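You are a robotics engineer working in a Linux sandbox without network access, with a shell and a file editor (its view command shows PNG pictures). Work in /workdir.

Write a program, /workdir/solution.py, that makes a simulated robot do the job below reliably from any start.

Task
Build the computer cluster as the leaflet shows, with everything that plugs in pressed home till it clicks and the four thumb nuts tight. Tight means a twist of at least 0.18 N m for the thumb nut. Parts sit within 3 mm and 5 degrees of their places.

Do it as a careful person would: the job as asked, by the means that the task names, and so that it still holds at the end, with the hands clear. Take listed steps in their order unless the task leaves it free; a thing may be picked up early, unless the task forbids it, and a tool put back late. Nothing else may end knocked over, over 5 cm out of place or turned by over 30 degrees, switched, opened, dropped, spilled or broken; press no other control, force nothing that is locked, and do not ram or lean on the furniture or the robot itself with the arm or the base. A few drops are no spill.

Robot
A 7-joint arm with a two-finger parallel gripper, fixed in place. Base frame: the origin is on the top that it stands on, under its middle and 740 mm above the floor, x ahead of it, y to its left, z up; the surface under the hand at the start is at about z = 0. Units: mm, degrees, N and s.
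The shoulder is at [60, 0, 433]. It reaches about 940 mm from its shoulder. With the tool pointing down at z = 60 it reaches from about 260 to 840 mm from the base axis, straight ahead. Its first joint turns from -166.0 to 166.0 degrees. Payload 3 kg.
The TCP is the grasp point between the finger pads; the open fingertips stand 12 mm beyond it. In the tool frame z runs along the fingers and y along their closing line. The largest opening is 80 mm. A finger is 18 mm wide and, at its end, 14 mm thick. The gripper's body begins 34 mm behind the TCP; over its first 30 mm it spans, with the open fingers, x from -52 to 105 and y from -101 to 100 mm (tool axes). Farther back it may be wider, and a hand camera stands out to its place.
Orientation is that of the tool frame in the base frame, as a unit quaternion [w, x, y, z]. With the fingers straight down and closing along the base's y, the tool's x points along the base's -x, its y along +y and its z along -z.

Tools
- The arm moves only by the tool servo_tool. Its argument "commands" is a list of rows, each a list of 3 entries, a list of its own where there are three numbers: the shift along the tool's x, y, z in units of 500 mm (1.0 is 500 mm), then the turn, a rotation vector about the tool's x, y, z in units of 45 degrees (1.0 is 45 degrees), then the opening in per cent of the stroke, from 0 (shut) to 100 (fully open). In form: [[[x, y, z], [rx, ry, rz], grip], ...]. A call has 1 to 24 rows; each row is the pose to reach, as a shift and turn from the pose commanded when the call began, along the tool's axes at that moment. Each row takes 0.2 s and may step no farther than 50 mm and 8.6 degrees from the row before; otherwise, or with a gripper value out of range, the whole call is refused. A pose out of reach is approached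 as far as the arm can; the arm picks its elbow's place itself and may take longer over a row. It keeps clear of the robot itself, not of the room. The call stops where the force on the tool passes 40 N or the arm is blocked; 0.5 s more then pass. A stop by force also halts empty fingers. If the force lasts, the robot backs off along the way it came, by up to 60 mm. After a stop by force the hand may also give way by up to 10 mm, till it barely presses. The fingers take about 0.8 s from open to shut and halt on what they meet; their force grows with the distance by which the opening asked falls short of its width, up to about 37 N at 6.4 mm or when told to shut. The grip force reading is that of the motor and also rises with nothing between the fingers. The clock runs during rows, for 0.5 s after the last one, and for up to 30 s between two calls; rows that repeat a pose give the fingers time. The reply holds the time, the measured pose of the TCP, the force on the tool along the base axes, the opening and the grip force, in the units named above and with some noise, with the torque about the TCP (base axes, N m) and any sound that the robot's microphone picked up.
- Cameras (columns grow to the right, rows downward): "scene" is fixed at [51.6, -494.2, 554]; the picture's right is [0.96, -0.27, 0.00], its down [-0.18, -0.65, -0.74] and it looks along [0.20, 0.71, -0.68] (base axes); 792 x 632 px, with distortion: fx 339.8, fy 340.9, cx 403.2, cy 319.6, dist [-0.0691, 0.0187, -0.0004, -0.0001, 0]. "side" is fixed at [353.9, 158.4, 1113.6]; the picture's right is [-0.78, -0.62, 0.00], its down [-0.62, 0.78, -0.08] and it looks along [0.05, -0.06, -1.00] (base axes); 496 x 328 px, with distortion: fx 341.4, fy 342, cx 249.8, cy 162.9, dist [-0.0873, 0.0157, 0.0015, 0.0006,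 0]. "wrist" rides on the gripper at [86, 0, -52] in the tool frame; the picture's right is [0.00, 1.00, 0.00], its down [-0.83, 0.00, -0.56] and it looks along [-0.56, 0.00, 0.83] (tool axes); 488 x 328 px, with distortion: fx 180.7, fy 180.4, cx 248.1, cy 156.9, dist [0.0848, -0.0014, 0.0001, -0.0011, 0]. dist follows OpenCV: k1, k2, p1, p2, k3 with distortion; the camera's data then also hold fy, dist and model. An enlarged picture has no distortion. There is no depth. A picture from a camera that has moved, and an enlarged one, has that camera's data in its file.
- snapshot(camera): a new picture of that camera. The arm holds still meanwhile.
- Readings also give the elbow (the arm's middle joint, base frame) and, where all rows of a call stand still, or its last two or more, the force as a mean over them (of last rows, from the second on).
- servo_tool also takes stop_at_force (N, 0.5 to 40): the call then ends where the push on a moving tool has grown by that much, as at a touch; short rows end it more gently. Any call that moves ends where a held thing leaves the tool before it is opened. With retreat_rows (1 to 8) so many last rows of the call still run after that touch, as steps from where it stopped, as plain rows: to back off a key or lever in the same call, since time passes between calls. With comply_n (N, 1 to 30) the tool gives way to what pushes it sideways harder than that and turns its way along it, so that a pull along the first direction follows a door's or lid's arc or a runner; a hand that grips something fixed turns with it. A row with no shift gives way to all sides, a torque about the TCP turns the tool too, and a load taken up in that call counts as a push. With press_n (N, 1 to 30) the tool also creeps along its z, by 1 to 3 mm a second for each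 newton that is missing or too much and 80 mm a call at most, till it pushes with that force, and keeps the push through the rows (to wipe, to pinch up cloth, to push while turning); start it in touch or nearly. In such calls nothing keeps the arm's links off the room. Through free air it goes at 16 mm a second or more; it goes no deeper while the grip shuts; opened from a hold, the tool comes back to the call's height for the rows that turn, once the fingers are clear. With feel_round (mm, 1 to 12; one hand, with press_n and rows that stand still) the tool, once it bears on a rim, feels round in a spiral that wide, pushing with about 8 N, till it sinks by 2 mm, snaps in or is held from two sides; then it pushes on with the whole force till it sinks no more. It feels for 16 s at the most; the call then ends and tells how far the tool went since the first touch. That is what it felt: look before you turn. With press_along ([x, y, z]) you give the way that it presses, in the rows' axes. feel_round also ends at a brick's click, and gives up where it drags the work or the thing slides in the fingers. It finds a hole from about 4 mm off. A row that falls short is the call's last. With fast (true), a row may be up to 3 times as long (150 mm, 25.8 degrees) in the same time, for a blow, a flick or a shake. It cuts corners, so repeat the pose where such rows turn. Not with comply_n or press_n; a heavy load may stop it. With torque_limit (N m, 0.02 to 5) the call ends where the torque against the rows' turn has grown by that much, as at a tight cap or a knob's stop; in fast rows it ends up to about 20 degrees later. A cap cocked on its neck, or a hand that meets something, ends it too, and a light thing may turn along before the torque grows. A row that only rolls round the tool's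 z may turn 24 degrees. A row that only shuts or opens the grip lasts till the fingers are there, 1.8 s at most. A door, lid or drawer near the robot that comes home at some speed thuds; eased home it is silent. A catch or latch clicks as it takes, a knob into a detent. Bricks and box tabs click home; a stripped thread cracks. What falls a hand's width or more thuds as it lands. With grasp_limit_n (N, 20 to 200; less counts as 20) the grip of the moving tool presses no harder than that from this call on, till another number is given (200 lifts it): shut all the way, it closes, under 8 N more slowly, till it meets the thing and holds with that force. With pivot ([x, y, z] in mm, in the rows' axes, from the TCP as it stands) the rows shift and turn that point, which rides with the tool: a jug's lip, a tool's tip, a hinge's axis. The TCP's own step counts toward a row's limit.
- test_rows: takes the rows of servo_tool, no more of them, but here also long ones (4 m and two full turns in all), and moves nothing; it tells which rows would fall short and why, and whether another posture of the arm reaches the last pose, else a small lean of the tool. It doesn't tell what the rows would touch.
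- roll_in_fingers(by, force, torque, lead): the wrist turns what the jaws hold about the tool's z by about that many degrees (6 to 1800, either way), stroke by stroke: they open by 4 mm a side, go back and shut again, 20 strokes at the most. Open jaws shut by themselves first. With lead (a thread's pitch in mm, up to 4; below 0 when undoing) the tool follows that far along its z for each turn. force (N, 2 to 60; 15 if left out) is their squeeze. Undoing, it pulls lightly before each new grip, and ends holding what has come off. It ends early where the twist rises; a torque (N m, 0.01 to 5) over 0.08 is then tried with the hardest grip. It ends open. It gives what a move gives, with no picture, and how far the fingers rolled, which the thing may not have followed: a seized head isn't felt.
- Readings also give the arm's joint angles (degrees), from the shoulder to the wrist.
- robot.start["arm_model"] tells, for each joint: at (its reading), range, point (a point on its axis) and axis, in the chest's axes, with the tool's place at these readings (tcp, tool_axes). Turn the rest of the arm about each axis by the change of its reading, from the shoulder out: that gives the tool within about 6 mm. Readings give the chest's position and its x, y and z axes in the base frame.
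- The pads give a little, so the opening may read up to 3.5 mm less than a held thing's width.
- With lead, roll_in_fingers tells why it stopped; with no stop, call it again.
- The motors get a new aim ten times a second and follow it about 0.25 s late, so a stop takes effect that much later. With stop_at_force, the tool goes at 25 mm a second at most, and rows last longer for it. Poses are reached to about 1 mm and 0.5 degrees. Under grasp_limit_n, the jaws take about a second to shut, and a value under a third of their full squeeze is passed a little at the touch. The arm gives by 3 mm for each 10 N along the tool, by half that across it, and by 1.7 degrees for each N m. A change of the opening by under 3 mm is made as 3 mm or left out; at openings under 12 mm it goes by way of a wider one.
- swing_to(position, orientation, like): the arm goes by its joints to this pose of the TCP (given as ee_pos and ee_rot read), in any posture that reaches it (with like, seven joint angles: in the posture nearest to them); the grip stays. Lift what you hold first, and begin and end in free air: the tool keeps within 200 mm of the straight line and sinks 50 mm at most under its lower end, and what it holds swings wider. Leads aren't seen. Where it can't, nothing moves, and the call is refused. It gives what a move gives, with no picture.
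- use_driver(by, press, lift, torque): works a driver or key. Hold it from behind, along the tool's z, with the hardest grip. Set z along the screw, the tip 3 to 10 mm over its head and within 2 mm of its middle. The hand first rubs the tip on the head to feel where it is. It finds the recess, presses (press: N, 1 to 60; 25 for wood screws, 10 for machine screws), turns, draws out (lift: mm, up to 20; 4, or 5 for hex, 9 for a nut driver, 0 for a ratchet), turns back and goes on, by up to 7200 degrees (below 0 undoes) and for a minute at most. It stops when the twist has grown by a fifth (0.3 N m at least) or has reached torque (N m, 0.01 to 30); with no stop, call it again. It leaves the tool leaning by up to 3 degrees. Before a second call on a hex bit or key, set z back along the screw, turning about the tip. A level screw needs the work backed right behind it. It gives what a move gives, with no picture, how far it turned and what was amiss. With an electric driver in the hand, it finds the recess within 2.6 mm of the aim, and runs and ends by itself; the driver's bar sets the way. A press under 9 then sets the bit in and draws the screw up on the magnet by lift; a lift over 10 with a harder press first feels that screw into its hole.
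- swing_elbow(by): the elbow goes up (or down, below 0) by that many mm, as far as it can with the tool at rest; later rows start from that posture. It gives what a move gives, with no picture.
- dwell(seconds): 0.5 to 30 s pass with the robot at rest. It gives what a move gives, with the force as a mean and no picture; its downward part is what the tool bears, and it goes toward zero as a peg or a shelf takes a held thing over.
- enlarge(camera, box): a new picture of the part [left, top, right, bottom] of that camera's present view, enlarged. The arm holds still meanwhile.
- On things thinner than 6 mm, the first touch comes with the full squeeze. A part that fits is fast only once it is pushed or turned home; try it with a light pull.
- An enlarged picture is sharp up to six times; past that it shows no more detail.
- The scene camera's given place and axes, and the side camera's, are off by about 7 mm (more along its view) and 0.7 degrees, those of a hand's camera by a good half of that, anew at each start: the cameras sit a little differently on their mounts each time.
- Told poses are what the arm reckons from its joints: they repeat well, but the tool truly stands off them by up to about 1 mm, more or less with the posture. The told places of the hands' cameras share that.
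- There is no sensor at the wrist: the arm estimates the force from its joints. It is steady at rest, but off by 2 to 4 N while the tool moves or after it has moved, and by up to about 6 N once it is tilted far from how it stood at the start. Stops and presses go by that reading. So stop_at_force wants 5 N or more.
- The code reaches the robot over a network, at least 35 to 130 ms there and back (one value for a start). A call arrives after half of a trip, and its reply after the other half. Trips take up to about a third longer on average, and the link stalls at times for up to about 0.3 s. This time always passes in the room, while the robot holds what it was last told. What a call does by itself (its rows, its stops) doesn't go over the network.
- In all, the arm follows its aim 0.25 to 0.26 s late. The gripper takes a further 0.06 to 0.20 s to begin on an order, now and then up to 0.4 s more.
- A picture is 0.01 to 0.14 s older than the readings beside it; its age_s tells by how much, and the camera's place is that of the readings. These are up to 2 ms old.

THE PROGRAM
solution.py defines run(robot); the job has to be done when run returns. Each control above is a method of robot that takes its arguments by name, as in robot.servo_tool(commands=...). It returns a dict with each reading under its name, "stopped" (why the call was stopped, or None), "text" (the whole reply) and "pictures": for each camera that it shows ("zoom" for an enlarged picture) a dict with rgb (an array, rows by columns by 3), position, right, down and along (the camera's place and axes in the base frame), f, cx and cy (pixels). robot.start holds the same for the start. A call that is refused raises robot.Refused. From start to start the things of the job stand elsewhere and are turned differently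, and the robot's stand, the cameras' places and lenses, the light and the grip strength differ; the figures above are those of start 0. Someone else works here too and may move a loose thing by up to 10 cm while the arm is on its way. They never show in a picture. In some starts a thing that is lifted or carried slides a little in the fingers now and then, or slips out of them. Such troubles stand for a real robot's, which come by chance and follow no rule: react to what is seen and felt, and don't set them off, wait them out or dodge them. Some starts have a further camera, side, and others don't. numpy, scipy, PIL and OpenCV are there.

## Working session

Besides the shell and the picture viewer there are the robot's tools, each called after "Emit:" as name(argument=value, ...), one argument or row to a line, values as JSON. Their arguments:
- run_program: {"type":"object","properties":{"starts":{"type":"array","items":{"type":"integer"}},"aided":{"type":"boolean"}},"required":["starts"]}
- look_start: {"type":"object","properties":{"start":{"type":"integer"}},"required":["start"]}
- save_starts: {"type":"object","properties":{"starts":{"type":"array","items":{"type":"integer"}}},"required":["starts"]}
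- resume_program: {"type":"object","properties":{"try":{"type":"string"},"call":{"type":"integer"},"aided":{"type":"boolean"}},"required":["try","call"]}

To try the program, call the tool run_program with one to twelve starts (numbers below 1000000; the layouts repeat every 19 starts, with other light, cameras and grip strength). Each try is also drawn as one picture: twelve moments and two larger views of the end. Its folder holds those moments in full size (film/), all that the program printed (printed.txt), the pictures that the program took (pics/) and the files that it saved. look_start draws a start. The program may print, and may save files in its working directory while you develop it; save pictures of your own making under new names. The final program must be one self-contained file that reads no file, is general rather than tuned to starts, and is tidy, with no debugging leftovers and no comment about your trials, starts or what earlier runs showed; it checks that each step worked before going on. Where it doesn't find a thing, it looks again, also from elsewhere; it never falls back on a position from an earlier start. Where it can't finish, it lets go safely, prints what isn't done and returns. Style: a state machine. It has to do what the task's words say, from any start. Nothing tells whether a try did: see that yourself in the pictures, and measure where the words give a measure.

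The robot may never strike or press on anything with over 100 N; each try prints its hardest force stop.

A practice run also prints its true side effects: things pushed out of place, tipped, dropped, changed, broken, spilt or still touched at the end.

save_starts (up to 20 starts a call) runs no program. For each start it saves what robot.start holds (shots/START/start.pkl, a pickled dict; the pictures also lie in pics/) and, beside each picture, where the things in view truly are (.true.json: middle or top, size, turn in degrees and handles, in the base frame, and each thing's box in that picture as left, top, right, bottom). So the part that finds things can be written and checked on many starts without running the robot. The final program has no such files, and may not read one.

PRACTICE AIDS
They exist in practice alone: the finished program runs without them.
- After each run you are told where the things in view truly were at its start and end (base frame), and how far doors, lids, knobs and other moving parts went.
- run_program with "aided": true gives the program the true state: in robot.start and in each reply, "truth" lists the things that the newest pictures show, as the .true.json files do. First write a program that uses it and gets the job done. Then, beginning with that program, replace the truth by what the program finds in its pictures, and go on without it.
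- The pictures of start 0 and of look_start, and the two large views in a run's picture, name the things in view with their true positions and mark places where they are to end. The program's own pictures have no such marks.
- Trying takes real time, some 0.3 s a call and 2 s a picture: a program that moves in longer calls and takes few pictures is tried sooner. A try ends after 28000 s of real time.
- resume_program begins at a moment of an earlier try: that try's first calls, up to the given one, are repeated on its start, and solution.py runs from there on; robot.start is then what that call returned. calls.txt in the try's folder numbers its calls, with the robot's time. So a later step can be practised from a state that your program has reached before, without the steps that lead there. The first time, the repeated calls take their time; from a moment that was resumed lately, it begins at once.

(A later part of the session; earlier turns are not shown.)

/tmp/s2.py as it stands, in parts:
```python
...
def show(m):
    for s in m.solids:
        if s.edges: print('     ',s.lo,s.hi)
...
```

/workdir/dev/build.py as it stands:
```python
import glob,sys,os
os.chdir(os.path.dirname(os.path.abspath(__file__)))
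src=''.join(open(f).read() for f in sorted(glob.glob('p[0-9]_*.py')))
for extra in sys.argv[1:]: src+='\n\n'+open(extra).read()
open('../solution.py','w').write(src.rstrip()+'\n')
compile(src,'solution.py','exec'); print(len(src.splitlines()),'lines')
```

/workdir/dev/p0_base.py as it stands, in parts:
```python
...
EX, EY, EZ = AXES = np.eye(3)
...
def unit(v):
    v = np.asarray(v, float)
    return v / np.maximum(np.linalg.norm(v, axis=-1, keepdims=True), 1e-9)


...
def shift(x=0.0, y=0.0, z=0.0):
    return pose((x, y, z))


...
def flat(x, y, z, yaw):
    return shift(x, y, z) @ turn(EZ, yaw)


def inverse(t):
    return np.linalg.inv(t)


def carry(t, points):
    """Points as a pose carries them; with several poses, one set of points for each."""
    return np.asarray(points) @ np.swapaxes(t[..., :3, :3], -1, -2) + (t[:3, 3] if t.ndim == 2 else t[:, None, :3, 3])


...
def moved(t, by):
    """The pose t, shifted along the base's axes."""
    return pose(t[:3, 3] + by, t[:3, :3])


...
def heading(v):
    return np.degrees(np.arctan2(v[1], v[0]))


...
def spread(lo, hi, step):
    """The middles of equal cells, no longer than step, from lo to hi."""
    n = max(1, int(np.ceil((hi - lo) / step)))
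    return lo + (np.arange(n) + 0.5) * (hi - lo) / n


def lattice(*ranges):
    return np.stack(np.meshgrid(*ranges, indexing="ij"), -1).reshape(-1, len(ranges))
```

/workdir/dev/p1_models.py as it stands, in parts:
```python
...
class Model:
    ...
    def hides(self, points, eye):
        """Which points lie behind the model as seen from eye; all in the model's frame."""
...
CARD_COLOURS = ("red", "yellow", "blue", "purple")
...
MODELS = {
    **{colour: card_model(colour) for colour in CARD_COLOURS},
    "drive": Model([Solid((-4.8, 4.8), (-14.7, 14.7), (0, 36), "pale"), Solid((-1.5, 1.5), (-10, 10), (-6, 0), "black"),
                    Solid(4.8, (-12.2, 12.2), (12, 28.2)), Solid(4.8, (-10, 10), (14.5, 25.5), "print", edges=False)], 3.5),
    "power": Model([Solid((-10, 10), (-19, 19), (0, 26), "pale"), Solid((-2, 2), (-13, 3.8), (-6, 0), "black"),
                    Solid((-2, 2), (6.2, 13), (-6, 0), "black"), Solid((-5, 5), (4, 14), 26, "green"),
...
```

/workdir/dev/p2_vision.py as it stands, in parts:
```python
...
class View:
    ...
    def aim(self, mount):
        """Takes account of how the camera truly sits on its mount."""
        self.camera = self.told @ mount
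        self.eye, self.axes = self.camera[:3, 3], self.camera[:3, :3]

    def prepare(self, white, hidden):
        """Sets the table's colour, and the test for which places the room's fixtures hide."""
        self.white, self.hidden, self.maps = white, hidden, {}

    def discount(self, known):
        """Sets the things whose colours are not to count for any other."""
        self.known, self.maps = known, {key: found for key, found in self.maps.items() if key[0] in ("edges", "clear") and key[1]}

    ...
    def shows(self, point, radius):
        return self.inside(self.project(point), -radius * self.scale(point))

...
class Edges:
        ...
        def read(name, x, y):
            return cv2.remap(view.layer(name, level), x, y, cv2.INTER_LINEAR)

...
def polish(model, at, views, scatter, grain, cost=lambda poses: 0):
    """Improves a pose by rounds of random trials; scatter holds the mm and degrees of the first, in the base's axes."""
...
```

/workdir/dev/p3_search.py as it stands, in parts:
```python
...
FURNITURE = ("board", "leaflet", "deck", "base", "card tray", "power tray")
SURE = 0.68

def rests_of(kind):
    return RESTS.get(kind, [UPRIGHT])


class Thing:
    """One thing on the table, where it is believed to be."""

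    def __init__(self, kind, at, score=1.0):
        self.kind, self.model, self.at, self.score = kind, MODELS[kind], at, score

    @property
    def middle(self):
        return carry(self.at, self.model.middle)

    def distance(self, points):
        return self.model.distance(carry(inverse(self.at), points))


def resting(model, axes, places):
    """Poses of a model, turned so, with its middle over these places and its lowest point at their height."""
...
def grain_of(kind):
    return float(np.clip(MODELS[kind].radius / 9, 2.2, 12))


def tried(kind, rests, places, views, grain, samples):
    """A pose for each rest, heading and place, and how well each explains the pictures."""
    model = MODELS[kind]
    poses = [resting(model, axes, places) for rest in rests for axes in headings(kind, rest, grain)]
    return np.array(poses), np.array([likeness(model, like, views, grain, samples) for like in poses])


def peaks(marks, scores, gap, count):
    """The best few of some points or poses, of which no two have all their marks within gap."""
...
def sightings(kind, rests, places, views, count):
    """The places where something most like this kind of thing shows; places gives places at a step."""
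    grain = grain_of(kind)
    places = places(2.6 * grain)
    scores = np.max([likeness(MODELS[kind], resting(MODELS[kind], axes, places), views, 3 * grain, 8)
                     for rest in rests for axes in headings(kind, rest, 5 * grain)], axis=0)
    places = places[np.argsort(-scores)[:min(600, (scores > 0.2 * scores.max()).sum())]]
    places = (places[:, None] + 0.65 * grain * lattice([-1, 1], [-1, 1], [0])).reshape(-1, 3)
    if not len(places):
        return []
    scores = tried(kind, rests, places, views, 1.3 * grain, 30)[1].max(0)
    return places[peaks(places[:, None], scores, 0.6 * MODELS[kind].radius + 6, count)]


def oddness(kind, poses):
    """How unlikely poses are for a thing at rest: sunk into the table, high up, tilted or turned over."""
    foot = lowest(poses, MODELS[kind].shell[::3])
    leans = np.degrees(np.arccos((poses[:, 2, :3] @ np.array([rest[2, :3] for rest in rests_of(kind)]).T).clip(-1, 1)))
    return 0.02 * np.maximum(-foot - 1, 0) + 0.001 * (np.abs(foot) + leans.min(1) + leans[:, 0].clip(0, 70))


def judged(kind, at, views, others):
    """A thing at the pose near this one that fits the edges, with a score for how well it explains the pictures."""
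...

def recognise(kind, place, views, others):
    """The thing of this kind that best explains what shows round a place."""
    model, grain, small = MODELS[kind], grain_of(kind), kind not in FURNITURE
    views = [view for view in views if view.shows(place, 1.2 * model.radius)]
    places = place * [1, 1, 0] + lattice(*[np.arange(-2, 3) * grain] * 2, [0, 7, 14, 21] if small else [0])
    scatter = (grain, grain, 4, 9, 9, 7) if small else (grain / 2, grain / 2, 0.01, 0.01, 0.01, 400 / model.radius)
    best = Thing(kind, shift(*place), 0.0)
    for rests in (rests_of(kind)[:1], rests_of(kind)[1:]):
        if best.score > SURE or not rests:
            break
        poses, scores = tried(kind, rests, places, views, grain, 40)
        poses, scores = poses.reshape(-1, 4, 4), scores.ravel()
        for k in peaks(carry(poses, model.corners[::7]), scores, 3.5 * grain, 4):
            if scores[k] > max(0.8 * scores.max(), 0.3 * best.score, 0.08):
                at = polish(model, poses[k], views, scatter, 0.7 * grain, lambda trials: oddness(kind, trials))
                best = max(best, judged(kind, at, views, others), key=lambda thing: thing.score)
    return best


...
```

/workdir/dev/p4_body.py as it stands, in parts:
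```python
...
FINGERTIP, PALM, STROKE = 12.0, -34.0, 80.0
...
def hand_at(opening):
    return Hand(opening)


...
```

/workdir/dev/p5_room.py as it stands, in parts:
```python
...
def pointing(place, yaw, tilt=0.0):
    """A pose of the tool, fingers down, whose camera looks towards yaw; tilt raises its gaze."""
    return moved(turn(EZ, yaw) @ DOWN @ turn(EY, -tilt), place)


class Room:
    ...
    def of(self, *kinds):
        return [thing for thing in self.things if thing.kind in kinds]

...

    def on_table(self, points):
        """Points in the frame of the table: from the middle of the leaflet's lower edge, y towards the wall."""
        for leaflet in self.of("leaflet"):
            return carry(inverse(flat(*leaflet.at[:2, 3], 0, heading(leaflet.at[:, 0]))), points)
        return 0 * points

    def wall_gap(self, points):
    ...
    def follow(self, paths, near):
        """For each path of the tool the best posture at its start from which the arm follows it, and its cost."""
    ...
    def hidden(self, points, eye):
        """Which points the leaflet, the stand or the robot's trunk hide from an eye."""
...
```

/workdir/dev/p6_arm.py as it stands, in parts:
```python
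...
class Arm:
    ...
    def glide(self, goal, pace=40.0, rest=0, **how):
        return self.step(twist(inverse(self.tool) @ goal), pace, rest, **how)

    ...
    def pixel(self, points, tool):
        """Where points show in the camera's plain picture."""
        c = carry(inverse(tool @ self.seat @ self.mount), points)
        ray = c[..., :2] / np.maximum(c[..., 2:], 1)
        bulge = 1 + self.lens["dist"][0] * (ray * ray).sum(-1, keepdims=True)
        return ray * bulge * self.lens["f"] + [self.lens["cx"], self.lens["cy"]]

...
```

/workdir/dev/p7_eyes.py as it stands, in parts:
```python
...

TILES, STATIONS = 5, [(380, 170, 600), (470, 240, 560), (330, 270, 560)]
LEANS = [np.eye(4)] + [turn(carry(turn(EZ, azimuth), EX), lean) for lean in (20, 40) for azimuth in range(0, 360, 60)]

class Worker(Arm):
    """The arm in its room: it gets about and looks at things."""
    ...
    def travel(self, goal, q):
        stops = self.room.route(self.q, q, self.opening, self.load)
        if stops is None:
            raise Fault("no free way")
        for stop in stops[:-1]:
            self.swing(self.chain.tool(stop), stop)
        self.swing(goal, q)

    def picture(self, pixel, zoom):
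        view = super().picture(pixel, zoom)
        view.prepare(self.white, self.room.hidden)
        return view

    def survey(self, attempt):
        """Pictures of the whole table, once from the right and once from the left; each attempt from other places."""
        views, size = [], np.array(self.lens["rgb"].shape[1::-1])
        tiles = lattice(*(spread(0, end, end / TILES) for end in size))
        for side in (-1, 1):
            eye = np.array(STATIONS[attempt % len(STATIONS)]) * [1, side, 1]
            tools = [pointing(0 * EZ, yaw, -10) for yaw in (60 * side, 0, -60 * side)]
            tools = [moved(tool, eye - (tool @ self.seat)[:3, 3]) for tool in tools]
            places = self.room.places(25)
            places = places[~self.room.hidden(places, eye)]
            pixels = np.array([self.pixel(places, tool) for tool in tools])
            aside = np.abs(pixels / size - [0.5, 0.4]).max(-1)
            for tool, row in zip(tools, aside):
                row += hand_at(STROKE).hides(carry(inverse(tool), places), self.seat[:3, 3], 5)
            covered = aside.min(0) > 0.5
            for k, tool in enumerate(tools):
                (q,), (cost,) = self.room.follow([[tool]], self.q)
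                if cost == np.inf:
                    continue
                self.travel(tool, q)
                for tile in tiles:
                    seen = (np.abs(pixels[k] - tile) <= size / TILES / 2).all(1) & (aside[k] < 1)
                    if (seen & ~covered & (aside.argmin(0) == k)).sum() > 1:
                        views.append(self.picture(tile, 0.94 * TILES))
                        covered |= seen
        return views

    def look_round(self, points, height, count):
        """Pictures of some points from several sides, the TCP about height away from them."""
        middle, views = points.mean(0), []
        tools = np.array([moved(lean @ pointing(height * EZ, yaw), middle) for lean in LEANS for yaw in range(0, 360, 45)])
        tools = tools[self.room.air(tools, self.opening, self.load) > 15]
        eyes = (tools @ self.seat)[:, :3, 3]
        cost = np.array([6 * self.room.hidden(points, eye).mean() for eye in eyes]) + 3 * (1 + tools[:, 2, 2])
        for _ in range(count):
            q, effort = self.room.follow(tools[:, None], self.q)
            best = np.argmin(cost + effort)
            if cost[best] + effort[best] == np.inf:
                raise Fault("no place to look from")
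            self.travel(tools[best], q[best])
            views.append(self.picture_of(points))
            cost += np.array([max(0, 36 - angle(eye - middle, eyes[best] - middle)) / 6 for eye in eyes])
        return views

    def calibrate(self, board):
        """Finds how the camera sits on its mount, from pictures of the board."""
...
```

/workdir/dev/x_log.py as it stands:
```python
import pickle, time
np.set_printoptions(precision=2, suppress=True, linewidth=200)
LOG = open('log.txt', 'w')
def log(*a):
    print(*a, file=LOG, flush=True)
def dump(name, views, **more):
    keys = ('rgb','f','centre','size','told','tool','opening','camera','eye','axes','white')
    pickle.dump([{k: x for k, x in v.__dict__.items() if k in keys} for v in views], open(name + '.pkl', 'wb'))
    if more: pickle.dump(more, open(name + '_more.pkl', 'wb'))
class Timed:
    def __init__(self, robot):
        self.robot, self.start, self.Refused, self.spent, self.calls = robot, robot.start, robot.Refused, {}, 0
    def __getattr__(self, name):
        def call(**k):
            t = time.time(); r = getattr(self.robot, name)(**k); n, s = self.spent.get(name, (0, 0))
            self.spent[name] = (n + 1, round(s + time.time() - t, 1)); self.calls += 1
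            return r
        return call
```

View /tmp/a.png

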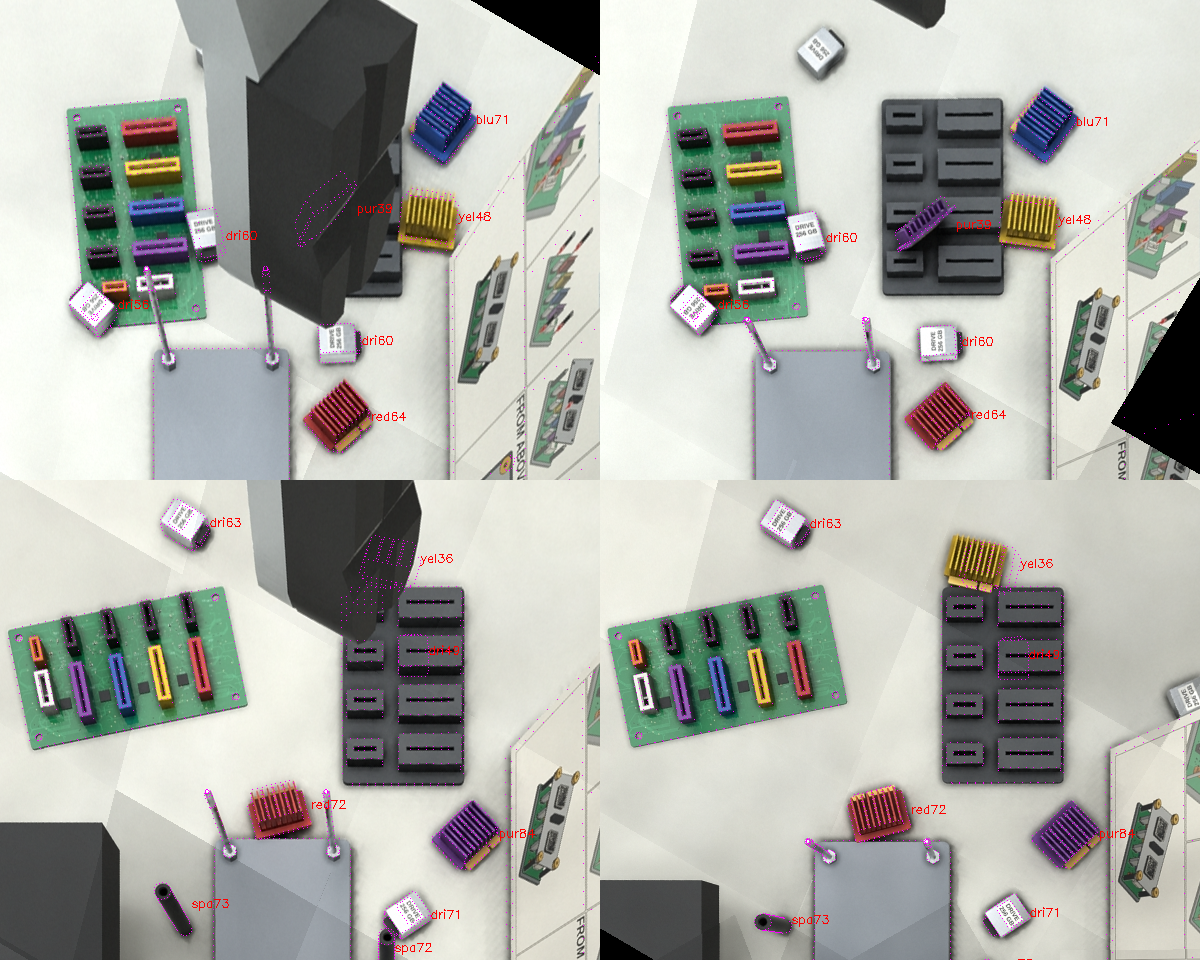

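```bash
cd /workdir/dev && python3 - <<'EOF'
s=open('p3_search.py').read()
a=s.index('def recognise')
s=s[:a]+'''def recognise(kind, rests, place, views, others):
    """The thing of this kind, in or near one of these rests, that best explains what shows round a place."""
    model, grain, small = MODELS[kind], grain_of(kind), kind not in FURNITURE
    views = [view for view in views if view.shows(place, 1.2 * model.radius)]
    places = place * [1, 1, 0] + lattice(*[np.arange(-2, 3) * grain] * 2, [0, 7, 14, 21] if small else [0])
    scatter = (grain, grain, 4, 9, 9, 7) if small else (grain / 2, grain / 2, 0.01, 0.01, 0.01, 400 / model.radius)
    poses, scores = tried(kind, rests, places, views, grain, 40)
    poses, scores, found = poses.reshape(-1, 4, 4), scores.ravel(), [Thing(kind, shift(*(place - model.middle)), 0.0)]
    for k in peaks(carry(poses, model.corners[::7]), scores, 3.5 * grain, 4):
        if scores[k] > max(0.8 * scores.max(), 0.1):
            at = polish(model, poses[k], views, scatter, 0.7 * grain, lambda trials: oddness(kind, trials))
            found.append(judged(kind, at, views, others))
    return best_of(found)


def best_of(things):
    return max(things, key=lambda thing: thing.score)


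def reconsidered(thing, views, others):
    """The thing, or one of its kind in another rest where that explains the pictures better."""
    rests = rests_of(thing.kind)
    if thing.score > SURE or len(rests) == 1:
        return thing
    return best_of([thing, recognise(thing.kind, rests, thing.middle, views, others)])


def hunt(wanted, rests, places, views, others):
    """The likeliest things of some kinds that look alike; wanted tells how many of each, rests how many rests to try."""
    total, found = sum(wanted.values()), []
    sites = np.vstack([sightings(kind, rests_of(kind)[:rests], places, views, 2 * count + 1) for kind, count in wanted.items()])
    for k in peaks(sites[:, None], np.arange(len(sites), 0, -1), 12, len(sites)):
        if sum(thing.score > SURE for thing in found) < total:
            new = best_of([recognise(kind, rests_of(kind)[:rests], sites[k], views, others) for kind in wanted])
            twins = [thing for thing in found if np.linalg.norm(thing.middle - new.middle) < 0.6 * new.model.radius]
            found = [thing for thing in found if thing not in twins] + [best_of([new, *twins])]
    found = [reconsidered(thing, views, others) for thing in sorted(found, key=lambda thing: -thing.score)[:total + 1]]
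    found.sort(key=lambda thing: -thing.score)
    log('hunt', [(t.kind, t.middle.round().tolist(), round(float(t.score), 2)) for t in found])
    return [thing for kind, count in wanted.items() for thing in [t for t in found if t.kind == kind and t.score > FAINT][:count]]


'''
s=s.replace("SURE = 0.68","FAINT, SURE = 0.3, 0.62")
s=s.replace('''    if not len(places):
        return []
''','''    if not len(places):
        return places
''')
open('p3_search.py','w').write(s)
s=open('p7_eyes.py').read()
a=s.index('    def survey'); b=s.index('    def look_round')
s=s[:a]+'''    def survey(self, station, tiles, reach):
        """Pictures of the table from high above a station, out to some reach; tiles of them fill the camera's width."""
        views, size = [], np.array(self.lens["rgb"].shape[1::-1])
        out = (station - self.chain.shoulder) * [1, 1, 0]
        eye = self.chain.shoulder * [1, 1, 0] + unit(out) * np.clip(np.linalg.norm(out), 330, 520) + 530 * EZ
        tools = [pointing(0 * EZ, heading(out) + roll) for roll in (-95, 0, 95)]
        tools = np.array([moved(tool, eye - (tool @ self.seat)[:3, 3]) for tool in tools])
        tools = tools[np.argsort(np.linalg.norm(tools[:, :3, 0] - self.tool[:3, 0], axis=1))]
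        places = self.room.places(25)
        places = places[~self.room.hidden(places, eye) & (np.linalg.norm((places - eye)[:, :2], axis=1) < reach)]
        pixels = np.array([self.pixel(places, tool) for tool in tools])
        aside = np.abs(pixels / size - [0.5, 0.4]).max(-1)
        for tool, row in zip(tools, aside):
            row += hand_at(STROKE).hides(carry(inverse(tool), places), self.seat[:3, 3], 4)
        covered = aside.min(0) > 0.5
        for k, tool in enumerate(tools):
            (q,), (cost,) = self.room.follow([[tool]], self.q)
            if cost == np.inf:
                continue
            self.travel(tool, q)
            for tile in lattice(*(spread(0, end, end / tiles) for end in size)):
                seen = (np.abs(pixels[k] - tile) <= size / tiles / 2).all(1) & (aside[k] < 1)
                if (seen & ~covered & (aside.argmin(0) == k)).sum() > 2:
                    views.append(self.picture(tile, 0.94 * tiles))
                    covered |= seen
        return views

'''+s[b:]
s=s.replace("TILES, STATIONS = 5, [(380, 170, 600), (470, 240, 560), (330, 270, 560)]\n","")
s=s.replace('''        return views


''','''        return views

    def find(self, wanted, views, rests=1, places=None):
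        """Adds to the room the things of some kinds that these pictures show."""
        for view in views:
            view.discount(self.room.things)
        found = hunt(wanted, rests, places or self.room.places, views, self.room.things)
        self.room.things += found
        return found


''')
open('p7_eyes.py','w').write(s)
s=open('p5_room.py').read()
s=s.replace('''    def on_table(self, points):
        """Points in the frame of the table: from the middle of the leaflet's lower edge, y towards the wall."""
        for leaflet in self.of("leaflet"):
            return carry(inverse(flat(*leaflet.at[:2, 3], 0, heading(leaflet.at[:, 0]))), points)
        return 0 * points
''','''    @property
    def table(self):
        """The table's frame: from the middle of the leaflet's lower edge, y towards the wall."""
        at = self.of("leaflet")[0].at
        return flat(*at[:2, 3], 0, heading(at[:, 0]))

    def on_table(self, points):
        return carry(inverse(self.table), points) if self.of("leaflet") else 0 * points
''')
open('p5_room.py','w').write(s)
EOF
cat > x_survey.py <<'EOF'
import resource
def table_white(views):
    px=np.vstack([v.rgb[::8,::8].reshape(-1,3) for v in views]).astype(float); b=px.sum(1); lo,hi=np.percentile(b,[55,85])
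    return np.median(px[(b>=lo)&(b<=hi)],0)
def run(robot):
    w=Worker(Timed(robot)); t0=time.time()
    def tick(n): log('--',n,round(time.time()-t0),round(time.process_time()),w.reply['time'],resource.getrusage(0).ru_maxrss//1000)
    w.glide(moved(w.tool,[0,0,100]))
    views=w.survey(np.array([400,100,0]),2,2000); w.white=table_white(views); log('white',w.white,len(views)); dump('coarse',views)
    for v in views: v.prepare(w.white,w.room.hidden)
    w.find({'leaflet':1},views); tick('leaflet')
    views=[v for x in (300,0,-300) for v in w.survey(carry(w.room.table,[x,-170,0]),5,640)]
    w.white=table_white(views); log('white',w.white,len(views)); tick('fine')
    for v in views: v.prepare(w.white,w.room.hidden)
    dump('fine',views,mount=w.mount,white=w.white,things=[(t.kind,t.at) for t in w.room.things])
    board,=w.find({'board':1},views); first=board.at
    dump('calib',w.calibrate(board),first=first); tick('calib')
    for v in views: v.aim(w.mount)
    dump('fine',views,mount=w.mount,white=w.white,things=[(t.kind,t.at) for t in w.room.things])
    for wanted in [{k:1} for k in ('deck','base','card tray','power tray',*CARD_COLOURS)]+[{'nut':4},{'fuse':1},{'drive':4,'power':1},{'spacer':4}]:
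        w.find(wanted,views,2 if 'spacer' in wanted else 1)
    tick('found')
    dump('fine',views,mount=w.mount,white=w.white,things=[(t.kind,t.at) for t in w.room.things])
    del views; todo=w.room.things[3:]; k=0
    while todo:
        t=min(todo,key=lambda t:np.linalg.norm(t.middle-w.tool[:3,3])); todo.remove(t); k+=1
        big=t.kind in FURNITURE
        try: V=w.look_round(carry(t.at,t.model.corners) if big else t.middle+lattice([-1,1],[-1,1],[0])*(t.model.radius+12),230 if big else 125,2)
        except Fault as e: log('fault',t.kind,e); continue
        dump(f'close{k:02d}',V,kind=t.kind,at=t.at)
    tick('close'); log(w.robot.spent)
EOF
python3 build.py x_log.py x_survey.py
```

```text
1298 lines
```

Emit:
run_program(
  starts=[1,4,9,10,11,12,14,15],
)

```text
start 1: the program ran to its end; ended at 235 s after 246 calls; force stops 0; side effects: none; picture: runs/010_start1/film.png
truly, at the start (base frame, mm): carrier board middle [126.0, 445.0, 6.0], turned -168.0 degrees; spacer tube middle [183.0, 184.0, 30.0], turned 27.0 degrees; spacer tube middle [472.0, 13.0, 30.0], turned 153.0 degrees; spacer tube middle [203.0, -278.0, 30.0], turned 114.0 degrees; spacer tube middle [386.0, 143.0, 30.0], turned 87.0 degrees; fan deck middle [248.0, -114.0, 12.0], turned -90.0 degrees; red computer card middle [279.0, 297.0, 11.0], turned 105.0 degrees; plug-in drive middle [405.0, 192.0, 5.0], turned -146.0 degrees; yellow computer card middle [375.0, 545.0, 8.0], turned 77.0 degrees; plug-in drive middle [592.0, 412.0, 5.0], turned 23.0 degrees; blue computer card middle [382.0, 90.0, 8.0], turned 174.0 degrees; plug-in drive middle [450.0, 71.0, 5.0], turned -37.0 degrees; purple computer card middle [468.0, 273.0, 8.0], turned 134.0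 degrees; plug-in drive middle [187.0, 583.0, 5.0], turned 146.0 degrees; power module middle [471.0, -60.0, 10.0], turned -172.0 degrees; plug-in fuse middle [372.0, 2.0, 3.0], turned -136.0 degrees
truly, at the end (base frame, mm): carrier board middle [126.0, 445.0, 6.0], turned -168.0 degrees; spacer tube middle [183.0, 184.0, 30.0], turned 27.0 degrees; spacer tube middle [472.0, 13.0, 30.0], turned 153.0 degrees; spacer tube middle [203.0, -278.0, 30.0], turned 114.0 degrees; spacer tube middle [386.0, 143.0, 30.0], turned 87.0 degrees; fan deck middle [248.0, -114.0, 12.0], turned -90.0 degrees; red computer card middle [279.0, 297.0, 11.0], turned 105.0 degrees; plug-in drive middle [405.0, 192.0, 5.0], turned -146.0 degrees; yellow computer card middle [375.0, 545.0, 8.0], turned 77.0 degrees; plug-in drive middle [595.0, 432.0, 5.0], turned 15.0 degrees; blue computer card middle [382.0, 90.0, 8.0], turned 174.0 degrees; plug-in drive middle [450.0, 71.0, 5.0], turned -37.0 degrees; purple computer card middle [468.0, 273.0, 8.0], turned 134.0 degrees; plug-in drive middle [187.0, 583.0, 5.0], turned 146.0 degrees; power module middle [471.0, -60.0, 10.0], turned -172.0 degrees; plug-in fuse middle [372.0, 2.0, 3.0], turned -136.0 degrees

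start 4: the program ran to its end; ended at 262 s after 256 calls; force stops 0; side effects: none; picture: runs/010_start4/film.png
truly, at the start (base frame, mm): carrier board middle [249.0, 664.0, 6.0], turned -87.0 degrees; spacer tube middle [481.0, 121.0, 30.0], turned -179.0 degrees; spacer tube middle [492.0, 208.0, 30.0], turned 84.0 degrees; spacer tube middle [292.0, -174.0, 30.0], turned -13.0 degrees; spacer tube middle [415.0, 159.0, 34.0], turned 108.0 degrees; fan deck middle [235.0, 84.0, 12.0], turned -106.0 degrees; red computer card middle [367.0, 765.0, 8.0], turned -159.0 degrees; plug-in drive middle [474.0, 579.0, 11.0], turned -30.0 degrees; yellow computer card middle [489.0, 677.0, 15.0], turned 146.0 degrees; plug-in drive middle [282.0, 606.0, 16.0], turned 93.0 degrees; blue computer card middle [483.0, 507.0, 8.0], turned -5.0 degrees; plug-in drive middle [171.0, 352.0, 5.0], turned 16.0 degrees; purple computer card middle [531.0, 674.0, 8.0], turned 146.0 degrees; plug-in drive middle [440.0, 416.0, 5.0], turned -30.0 degrees; power module middle [561.0, 66.0, 10.0], turned -2.0 degrees; plug-in fuse middle [350.0, -132.0, 3.0], turned -131.0 degrees
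truly, at the end (base frame, mm): carrier board middle [249.0, 664.0, 6.0], turned -87.0 degrees; spacer tube middle [481.0, 121.0, 30.0], turned -179.0 degrees; spacer tube middle [492.0, 208.0, 30.0], turned 84.0 degrees; spacer tube middle [292.0, -174.0, 30.0], turned -13.0 degrees; spacer tube middle [415.0, 159.0, 34.0], turned 108.0 degrees; fan deck middle [235.0, 84.0, 12.0], turned -106.0 degrees; red computer card middle [367.0, 765.0, 8.0], turned -159.0 degrees; plug-in drive middle [474.0, 579.0, 11.0], turned -30.0 degrees; yellow computer card middle [489.0, 677.0, 15.0], turned 146.0 degrees; plug-in drive middle [282.0, 606.0, 16.0], turned 93.0 degrees; blue computer card middle [483.0, 507.0, 8.0], turned -5.0 degrees; plug-in drive middle [171.0, 352.0, 5.0], turned 16.0 degrees; purple computer card middle [531.0, 674.0, 8.0], turned 146.0 degrees; plug-in drive middle [440.0, 416.0, 5.0], turned -30.0 degrees; power module middle [561.0, 66.0, 10.0], turned -2.0 degrees; plug-in fuse middle [350.0, -132.0, 3.0], turned -131.0 degrees

start 9: the program ran to its end; ended at 237 s after 257 calls; force stops 0; side effects: none; picture: runs/010_start9/film.png
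truly, at the start (base frame, mm): carrier board middle [224.0, 361.0, 6.0], turned -100.0 degrees; spacer tube middle [302.0, -303.0, 30.0], turned 158.0 degrees; spacer tube middle [385.0, -160.0, 34.0], turned 104.0 degrees; spacer tube middle [352.0, -434.0, 30.0], turned 179.0 degrees; spacer tube middle [443.0, -233.0, 34.0], turned -34.0 degrees; fan deck middle [169.0, -254.0, 12.0], turned -111.0 degrees; red computer card middle [525.0, 308.0, 8.0], turned 47.0 degrees; plug-in drive middle [152.0, 373.0, 6.0], turned 170.0 degrees; yellow computer card middle [503.0, 457.0, 8.0], turned -160.0 degrees; plug-in drive middle [432.0, 84.0, 5.0], turned 140.0 degrees; blue computer card middle [437.0, 139.0, 8.0], turned -100.0 degrees; plug-in drive middle [286.0, 241.0, 5.0], turned 148.0 degrees; purple computer card middle [412.0, 459.0, 8.0], turned 141.0 degrees; plug-in drive middle [386.0, 198.0, 5.0], turned 10.0 degrees; power module middle [573.0, -308.0, 10.0], turned -26.0 degrees; plug-in fuse middle [291.0, -408.0, 3.0], turned -160.0 degrees
truly, at the end (base frame, mm): carrier board middle [224.0, 361.0, 6.0], turned -100.0 degrees; spacer tube middle [302.0, -303.0, 30.0], turned 158.0 degrees; spacer tube middle [385.0, -160.0, 34.0], turned 104.0 degrees; spacer tube middle [352.0, -434.0, 30.0], turned 179.0 degrees; fan deck middle [169.0, -254.0, 12.0], turned -111.0 degrees; red computer card middle [525.0, 308.0, 8.0], turned 47.0 degrees; plug-in drive middle [152.0, 373.0, 6.0], turned 170.0 degrees; yellow computer card middle [503.0, 457.0, 8.0], turned -160.0 degrees; plug-in drive middle [432.0, 84.0, 5.0], turned 140.0 degrees; blue computer card middle [437.0, 139.0, 8.0], turned -100.0 degrees; plug-in drive middle [286.0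, 241.0, 5.0], turned 148.0 degrees; purple computer card middle [412.0, 459.0, 8.0], turned 141.0 degrees; plug-in drive middle [386.0, 198.0, 5.0], turned 10.0 degrees; power module middle [573.0, -308.0, 10.0], turned -26.0 degrees; plug-in fuse middle [291.0, -408.0, 3.0], turned -160.0 degrees; thumb nut middle [406.0, -47.0, 8.0], turned -31.0 degrees

start 10: the program ran to its end; ended at 231 s after 245 calls; force stops 0; side effects: none; picture: runs/010_start10/film.png
truly, at the start (base frame, mm): carrier board middle [161.0, 365.0, 6.0], turned -50.0 degrees; spacer tube middle [275.0, -323.0, 30.0], turned -113.0 degrees; spacer tube middle [312.0, -128.0, 30.0], turned 94.0 degrees; spacer tube middle [466.0, -430.0, 30.0], turned 50.0 degrees; spacer tube middle [286.0, -261.0, 30.0], turned 138.0 degrees; fan deck middle [134.0, -232.0, 12.0], turned -98.0 degrees; red computer card middle [390.0, 78.0, 8.0], turned -17.0 degrees; plug-in drive middle [299.0, 348.0, 5.0], turned -124.0 degrees; yellow computer card middle [451.0, 198.0, 16.0], turned 91.0 degrees; plug-in drive middle [365.0, 494.0, 5.0], turned -2.0 degrees; blue computer card middle [443.0, 151.0, 8.0], turned 150.0 degrees; plug-in drive middle [619.0, 372.0, 5.0], turned 154.0 degrees; purple computer card middle [460.0, 44.0, 8.0], turned 20.0 degrees; plug-in drive middle [171.0, 261.0, 7.0], turned -153.0 degrees; power module middle [409.0, -44.0, 10.0], turned -39.0 degrees; plug-in fuse middle [284.0, -380.0, 3.0], turned 83.0 degrees
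truly, at the end (base frame, mm): carrier board middle [161.0, 365.0, 6.0], turned -50.0 degrees; spacer tube middle [275.0, -323.0, 30.0], turned -113.0 degrees; spacer tube middle [312.0, -128.0, 30.0], turned 94.0 degrees; spacer tube middle [466.0, -430.0, 30.0], turned 50.0 degrees; spacer tube middle [286.0, -261.0, 30.0], turned 138.0 degrees; fan deck middle [134.0, -232.0, 12.0], turned -98.0 degrees; red computer card middle [390.0, 78.0, 8.0], turned -17.0 degrees; plug-in drive middle [299.0, 348.0, 5.0], turned -124.0 degrees; yellow computer card middle [451.0, 198.0, 16.0], turned 91.0 degrees; plug-in drive middle [365.0, 494.0, 5.0], turned -2.0 degrees; blue computer card middle [443.0, 151.0, 8.0], turned 150.0 degrees; plug-in drive middle [619.0, 372.0, 5.0], turned 154.0 degrees; purple computer card middle [460.0, 44.0, 8.0], turned 20.0 degrees; plug-in drive middle [171.0, 261.0, 7.0], turned -153.0 degrees; power module middle [409.0, -44.0, 10.0], turned -39.0 degrees; plug-in fuse middle [284.0, -380.0, 3.0], turned 83.0 degrees

start 11: the program ran to its end; ended at 253 s after 250 calls; force stops 0; side effects: none; picture: runs/010_start11/film.png
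truly, at the start (base frame, mm): carrier board middle [208.0, 531.0, 6.0], turned -91.0 degrees; spacer tube middle [435.0, 344.0, 30.0], turned 52.0 degrees; spacer tube middle [185.0, 314.0, 30.0], turned -36.0 degrees; spacer tube middle [345.0, -227.0, 30.0], turned -54.0 degrees; spacer tube middle [448.0, 16.0, 34.0], turned -80.0 degrees; fan deck middle [229.0, -35.0, 12.0], turned -94.0 degrees; red computer card middle [369.0, 647.0, 8.0], turned 93.0 degrees; plug-in drive middle [224.0, 577.0, 17.0], turned -105.0 degrees; yellow computer card middle [420.0, 286.0, 8.0], turned -164.0 degrees; plug-in drive middle [406.0, 744.0, 5.0], turned -26.0 degrees; blue computer card middle [493.0, 589.0, 8.0], turned 172.0 degrees; plug-in drive middle [330.0, 528.0, 8.0], turned -180.0 degrees; purple computer card middle [336.0, 745.0, 8.0], turned 156.0 degrees; plug-in drive middle [197.0, 435.0, 14.0], turned 85.0 degrees; power module middle [448.0, 174.0, 10.0], turned 172.0 degrees; plug-in fuse middle [395.0, 200.0, 3.0], turned 120.0 degrees
truly, at the end (base frame, mm): carrier board middle [208.0, 531.0, 6.0], turned -91.0 degrees; spacer tube middle [435.0, 344.0, 30.0], turned 52.0 degrees; spacer tube middle [185.0, 314.0, 30.0], turned -36.0 degrees; spacer tube middle [345.0, -227.0, 30.0], turned -54.0 degrees; spacer tube middle [448.0, 16.0, 34.0], turned -80.0 degrees; fan deck middle [229.0, -35.0, 12.0], turned -94.0 degrees; red computer card middle [369.0, 647.0, 8.0], turned 93.0 degrees; plug-in drive middle [224.0, 577.0, 17.0], turned -105.0 degrees; yellow computer card middle [420.0, 286.0, 8.0], turned -164.0 degrees; plug-in drive middle [406.0, 744.0, 5.0], turned -26.0 degrees; blue computer card middle [493.0, 589.0, 8.0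], turned 172.0 degrees; plug-in drive middle [330.0, 528.0, 8.0], turned -180.0 degrees; purple computer card middle [336.0, 745.0, 8.0], turned 156.0 degrees; plug-in drive middle [197.0, 435.0, 14.0], turned 85.0 degrees; power module middle [448.0, 174.0, 10.0], turned 172.0 degrees; plug-in fuse middle [395.0, 200.0, 3.0], turned 120.0 degrees

start 12: the program ran to its end; ended at 252 s after 255 calls; force stops 0; side effects: none; picture: runs/010_start12/film.png
truly, at the start (base frame, mm): carrier board middle [135.0, 343.0, 6.0], turned -8.0 degrees; spacer tube middle [355.0, -183.0, 34.0], turned -26.0 degrees; spacer tube middle [399.0, -21.0, 30.0], turned 137.0 degrees; spacer tube middle [434.0, -132.0, 34.0], turned -115.0 degrees; spacer tube middle [347.0, -387.0, 30.0], turned -45.0 degrees; fan deck middle [188.0, -249.0, 12.0], turned -62.0 degrees; red computer card middle [392.0, 125.0, 8.0], turned -43.0 degrees; plug-in drive middle [276.0, 320.0, 5.0], turned -70.0 degrees; yellow computer card middle [316.0, 210.0, 8.0], turned 46.0 degrees; plug-in drive middle [458.0, 244.0, 7.0], turned -77.0 degrees; blue computer card middle [281.0, 414.0, 8.0], turned 174.0 degrees; plug-in drive middle [247.0, 232.0, 5.0], turned -89.0 degrees; purple computer card middle [463.0, 136.0, 8.0], turned 65.0 degrees; plug-in drive middle [452.0, -24.0, 5.0], turned -133.0 degrees; power module middle [539.0, -276.0, 10.0], turned -59.0 degrees; plug-in fuse middle [609.0, -210.0, 3.0], turned -16.0 degrees
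truly, at the end (base frame, mm): carrier board middle [135.0, 343.0, 6.0], turned -8.0 degrees; spacer tube middle [355.0, -183.0, 34.0], turned -26.0 degrees; spacer tube middle [399.0, -21.0, 30.0], turned 137.0 degrees; spacer tube middle [434.0, -132.0, 34.0], turned -115.0 degrees; spacer tube middle [347.0, -387.0, 30.0], turned -45.0 degrees; fan deck middle [188.0, -249.0, 12.0], turned -62.0 degrees; red computer card middle [392.0, 125.0, 8.0], turned -43.0 degrees; plug-in drive middle [276.0, 320.0, 5.0], turned -70.0 degrees; yellow computer card middle [316.0, 210.0, 8.0], turned 46.0 degrees; plug-in drive middle [458.0, 244.0, 7.0], turned -77.0 degrees; blue computer card middle [281.0, 414.0, 8.0], turned 174.0 degrees; plug-in drive middle [247.0, 232.0, 5.0], turned -89.0 degrees; purple computer card middle [463.0, 136.0, 8.0], turned 65.0 degrees; plug-in drive middle [452.0, -24.0, 5.0], turned -133.0 degrees; power module middle [539.0, -276.0, 10.0], turned -59.0 degrees; plug-in fuse middle [609.0, -210.0, 3.0], turned -16.0 degrees

start 14: the program ran to its end; ended at 241 s after 253 calls; force stops 0; side effects: none; picture: runs/010_start14/film.png
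truly, at the start (base frame, mm): carrier board middle [86.0, 293.0, 6.0], turned -165.0 degrees; spacer tube middle [439.0, -265.0, 34.0], turned 178.0 degrees; spacer tube middle [495.0, -227.0, 7.0], turned 89.0 degrees; spacer tube middle [361.0, -292.0, 34.0], turned 116.0 degrees; spacer tube middle [564.0, -236.0, 30.0], turned 0.0 degrees; fan deck middle [175.0, -261.0, 12.0], turned -79.0 degrees; red computer card middle [413.0, 125.0, 8.0], turned 72.0 degrees; plug-in drive middle [431.0, 202.0, 5.0], turned -161.0 degrees; yellow computer card middle [519.0, 322.0, 8.0], turned 1.0 degrees; plug-in drive middle [297.0, 286.0, 5.0], turned 105.0 degrees; blue computer card middle [438.0, 4.0, 8.0], turned 154.0 degrees; plug-in drive middle [365.0, 509.0, 5.0], turned 93.0 degrees; purple computer card middle [509.0, 392.0, 8.0], turned 9.0 degrees; plug-in drive middle [249.0, 445.0, 5.0], turned -95.0 degrees; power module middle [397.0, -128.0, 14.0], turned 25.0 degrees; plug-in fuse middle [311.0, -404.0, 3.0], turned -144.0 degrees
truly, at the end (base frame, mm): carrier board middle [86.0, 293.0, 6.0], turned -165.0 degrees; spacer tube middle [439.0, -265.0, 34.0], turned 178.0 degrees; spacer tube middle [495.0, -227.0, 7.0], turned 89.0 degrees; spacer tube middle [361.0, -292.0, 34.0], turned 116.0 degrees; spacer tube middle [564.0, -236.0, 30.0], turned 0.0 degrees; fan deck middle [175.0, -261.0, 12.0], turned -79.0 degrees; red computer card middle [413.0, 125.0, 8.0], turned 72.0 degrees; plug-in drive middle [431.0, 202.0, 5.0], turned -161.0 degrees; yellow computer card middle [519.0, 322.0, 8.0], turned 1.0 degrees; plug-in drive middle [297.0, 286.0, 5.0], turned 105.0 degrees; blue computer card middle [438.0, 4.0, 8.0], turned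 154.0 degrees; plug-in drive middle [365.0, 509.0, 5.0], turned 93.0 degrees; purple computer card middle [509.0, 392.0, 8.0], turned 9.0 degrees; plug-in drive middle [249.0, 445.0, 5.0], turned -95.0 degrees; power module middle [397.0, -128.0, 14.0], turned 25.0 degrees; plug-in fuse middle [311.0, -404.0, 3.0], turned -144.0 degrees

start 15: the program ran to its end; ended at 250 s after 254 calls; force stops 0; side effects: none; picture: runs/010_start15/film.png
truly, at the start (base frame, mm): carrier board middle [537.0, 323.0, 6.0], turned -147.0 degrees; spacer tube middle [399.0, -141.0, 30.0], turned 150.0 degrees; spacer tube middle [80.0, -250.0, 30.0], turned 2.0 degrees; spacer tube middle [514.0, 18.0, 30.0], turned 128.0 degrees; spacer tube middle [344.0, -399.0, 30.0], turned 57.0 degrees; fan deck middle [186.0, -119.0, 12.0], turned -136.0 degrees; red computer card middle [722.0, 289.0, 8.0], turned 45.0 degrees; plug-in drive middle [822.0, 288.0, 5.0], turned 58.0 degrees; yellow computer card middle [822.0, 177.0, 8.0], turned -90.0 degrees; plug-in drive middle [757.0, 213.0, 8.0], turned 44.0 degrees; blue computer card middle [622.0, 23.0, 8.0], turned -111.0 degrees; plug-in drive middle [450.0, 345.0, 6.0], turned 123.0 degrees; purple computer card middle [681.0, 62.0, 12.0], turned -24.0 degrees; plug-in drive middle [560.0, 258.0, 6.0], turned -57.0 degrees; power module middle [454.0, -126.0, 10.0], turned 137.0 degrees; plug-in fuse middle [444.0, -52.0, 3.0], turned -57.0 degrees
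truly, at the end (base frame, mm): carrier board middle [537.0, 323.0, 6.0], turned -147.0 degrees; spacer tube middle [399.0, -141.0, 30.0], turned 150.0 degrees; spacer tube middle [80.0, -250.0, 30.0], turned 2.0 degrees; spacer tube middle [514.0, 18.0, 30.0], turned 128.0 degrees; spacer tube middle [344.0, -399.0, 30.0], turned 57.0 degrees; fan deck middle [186.0, -119.0, 12.0], turned -136.0 degrees; red computer card middle [722.0, 289.0, 8.0], turned 45.0 degrees; plug-in drive middle [822.0, 288.0, 5.0], turned 58.0 degrees; yellow computer card middle [822.0, 177.0, 8.0], turned -90.0 degrees; plug-in drive middle [757.0, 213.0, 8.0], turned 44.0 degrees; blue computer card middle [622.0, 23.0, 8.0], turned -111.0 degrees; plug-in drive middle [450.0, 345.0, 6.0], turned 123.0 degrees; purple computer card middle [681.0, 62.0, 12.0], turned -24.0 degrees; plug-in drive middle [560.0, 258.0, 6.0], turned -57.0 degrees; power module middle [454.0, -126.0, 10.0], turned 137.0 degrees; plug-in fuse middle [444.0, -52.0, 3.0], turned -57.0 degrees
```

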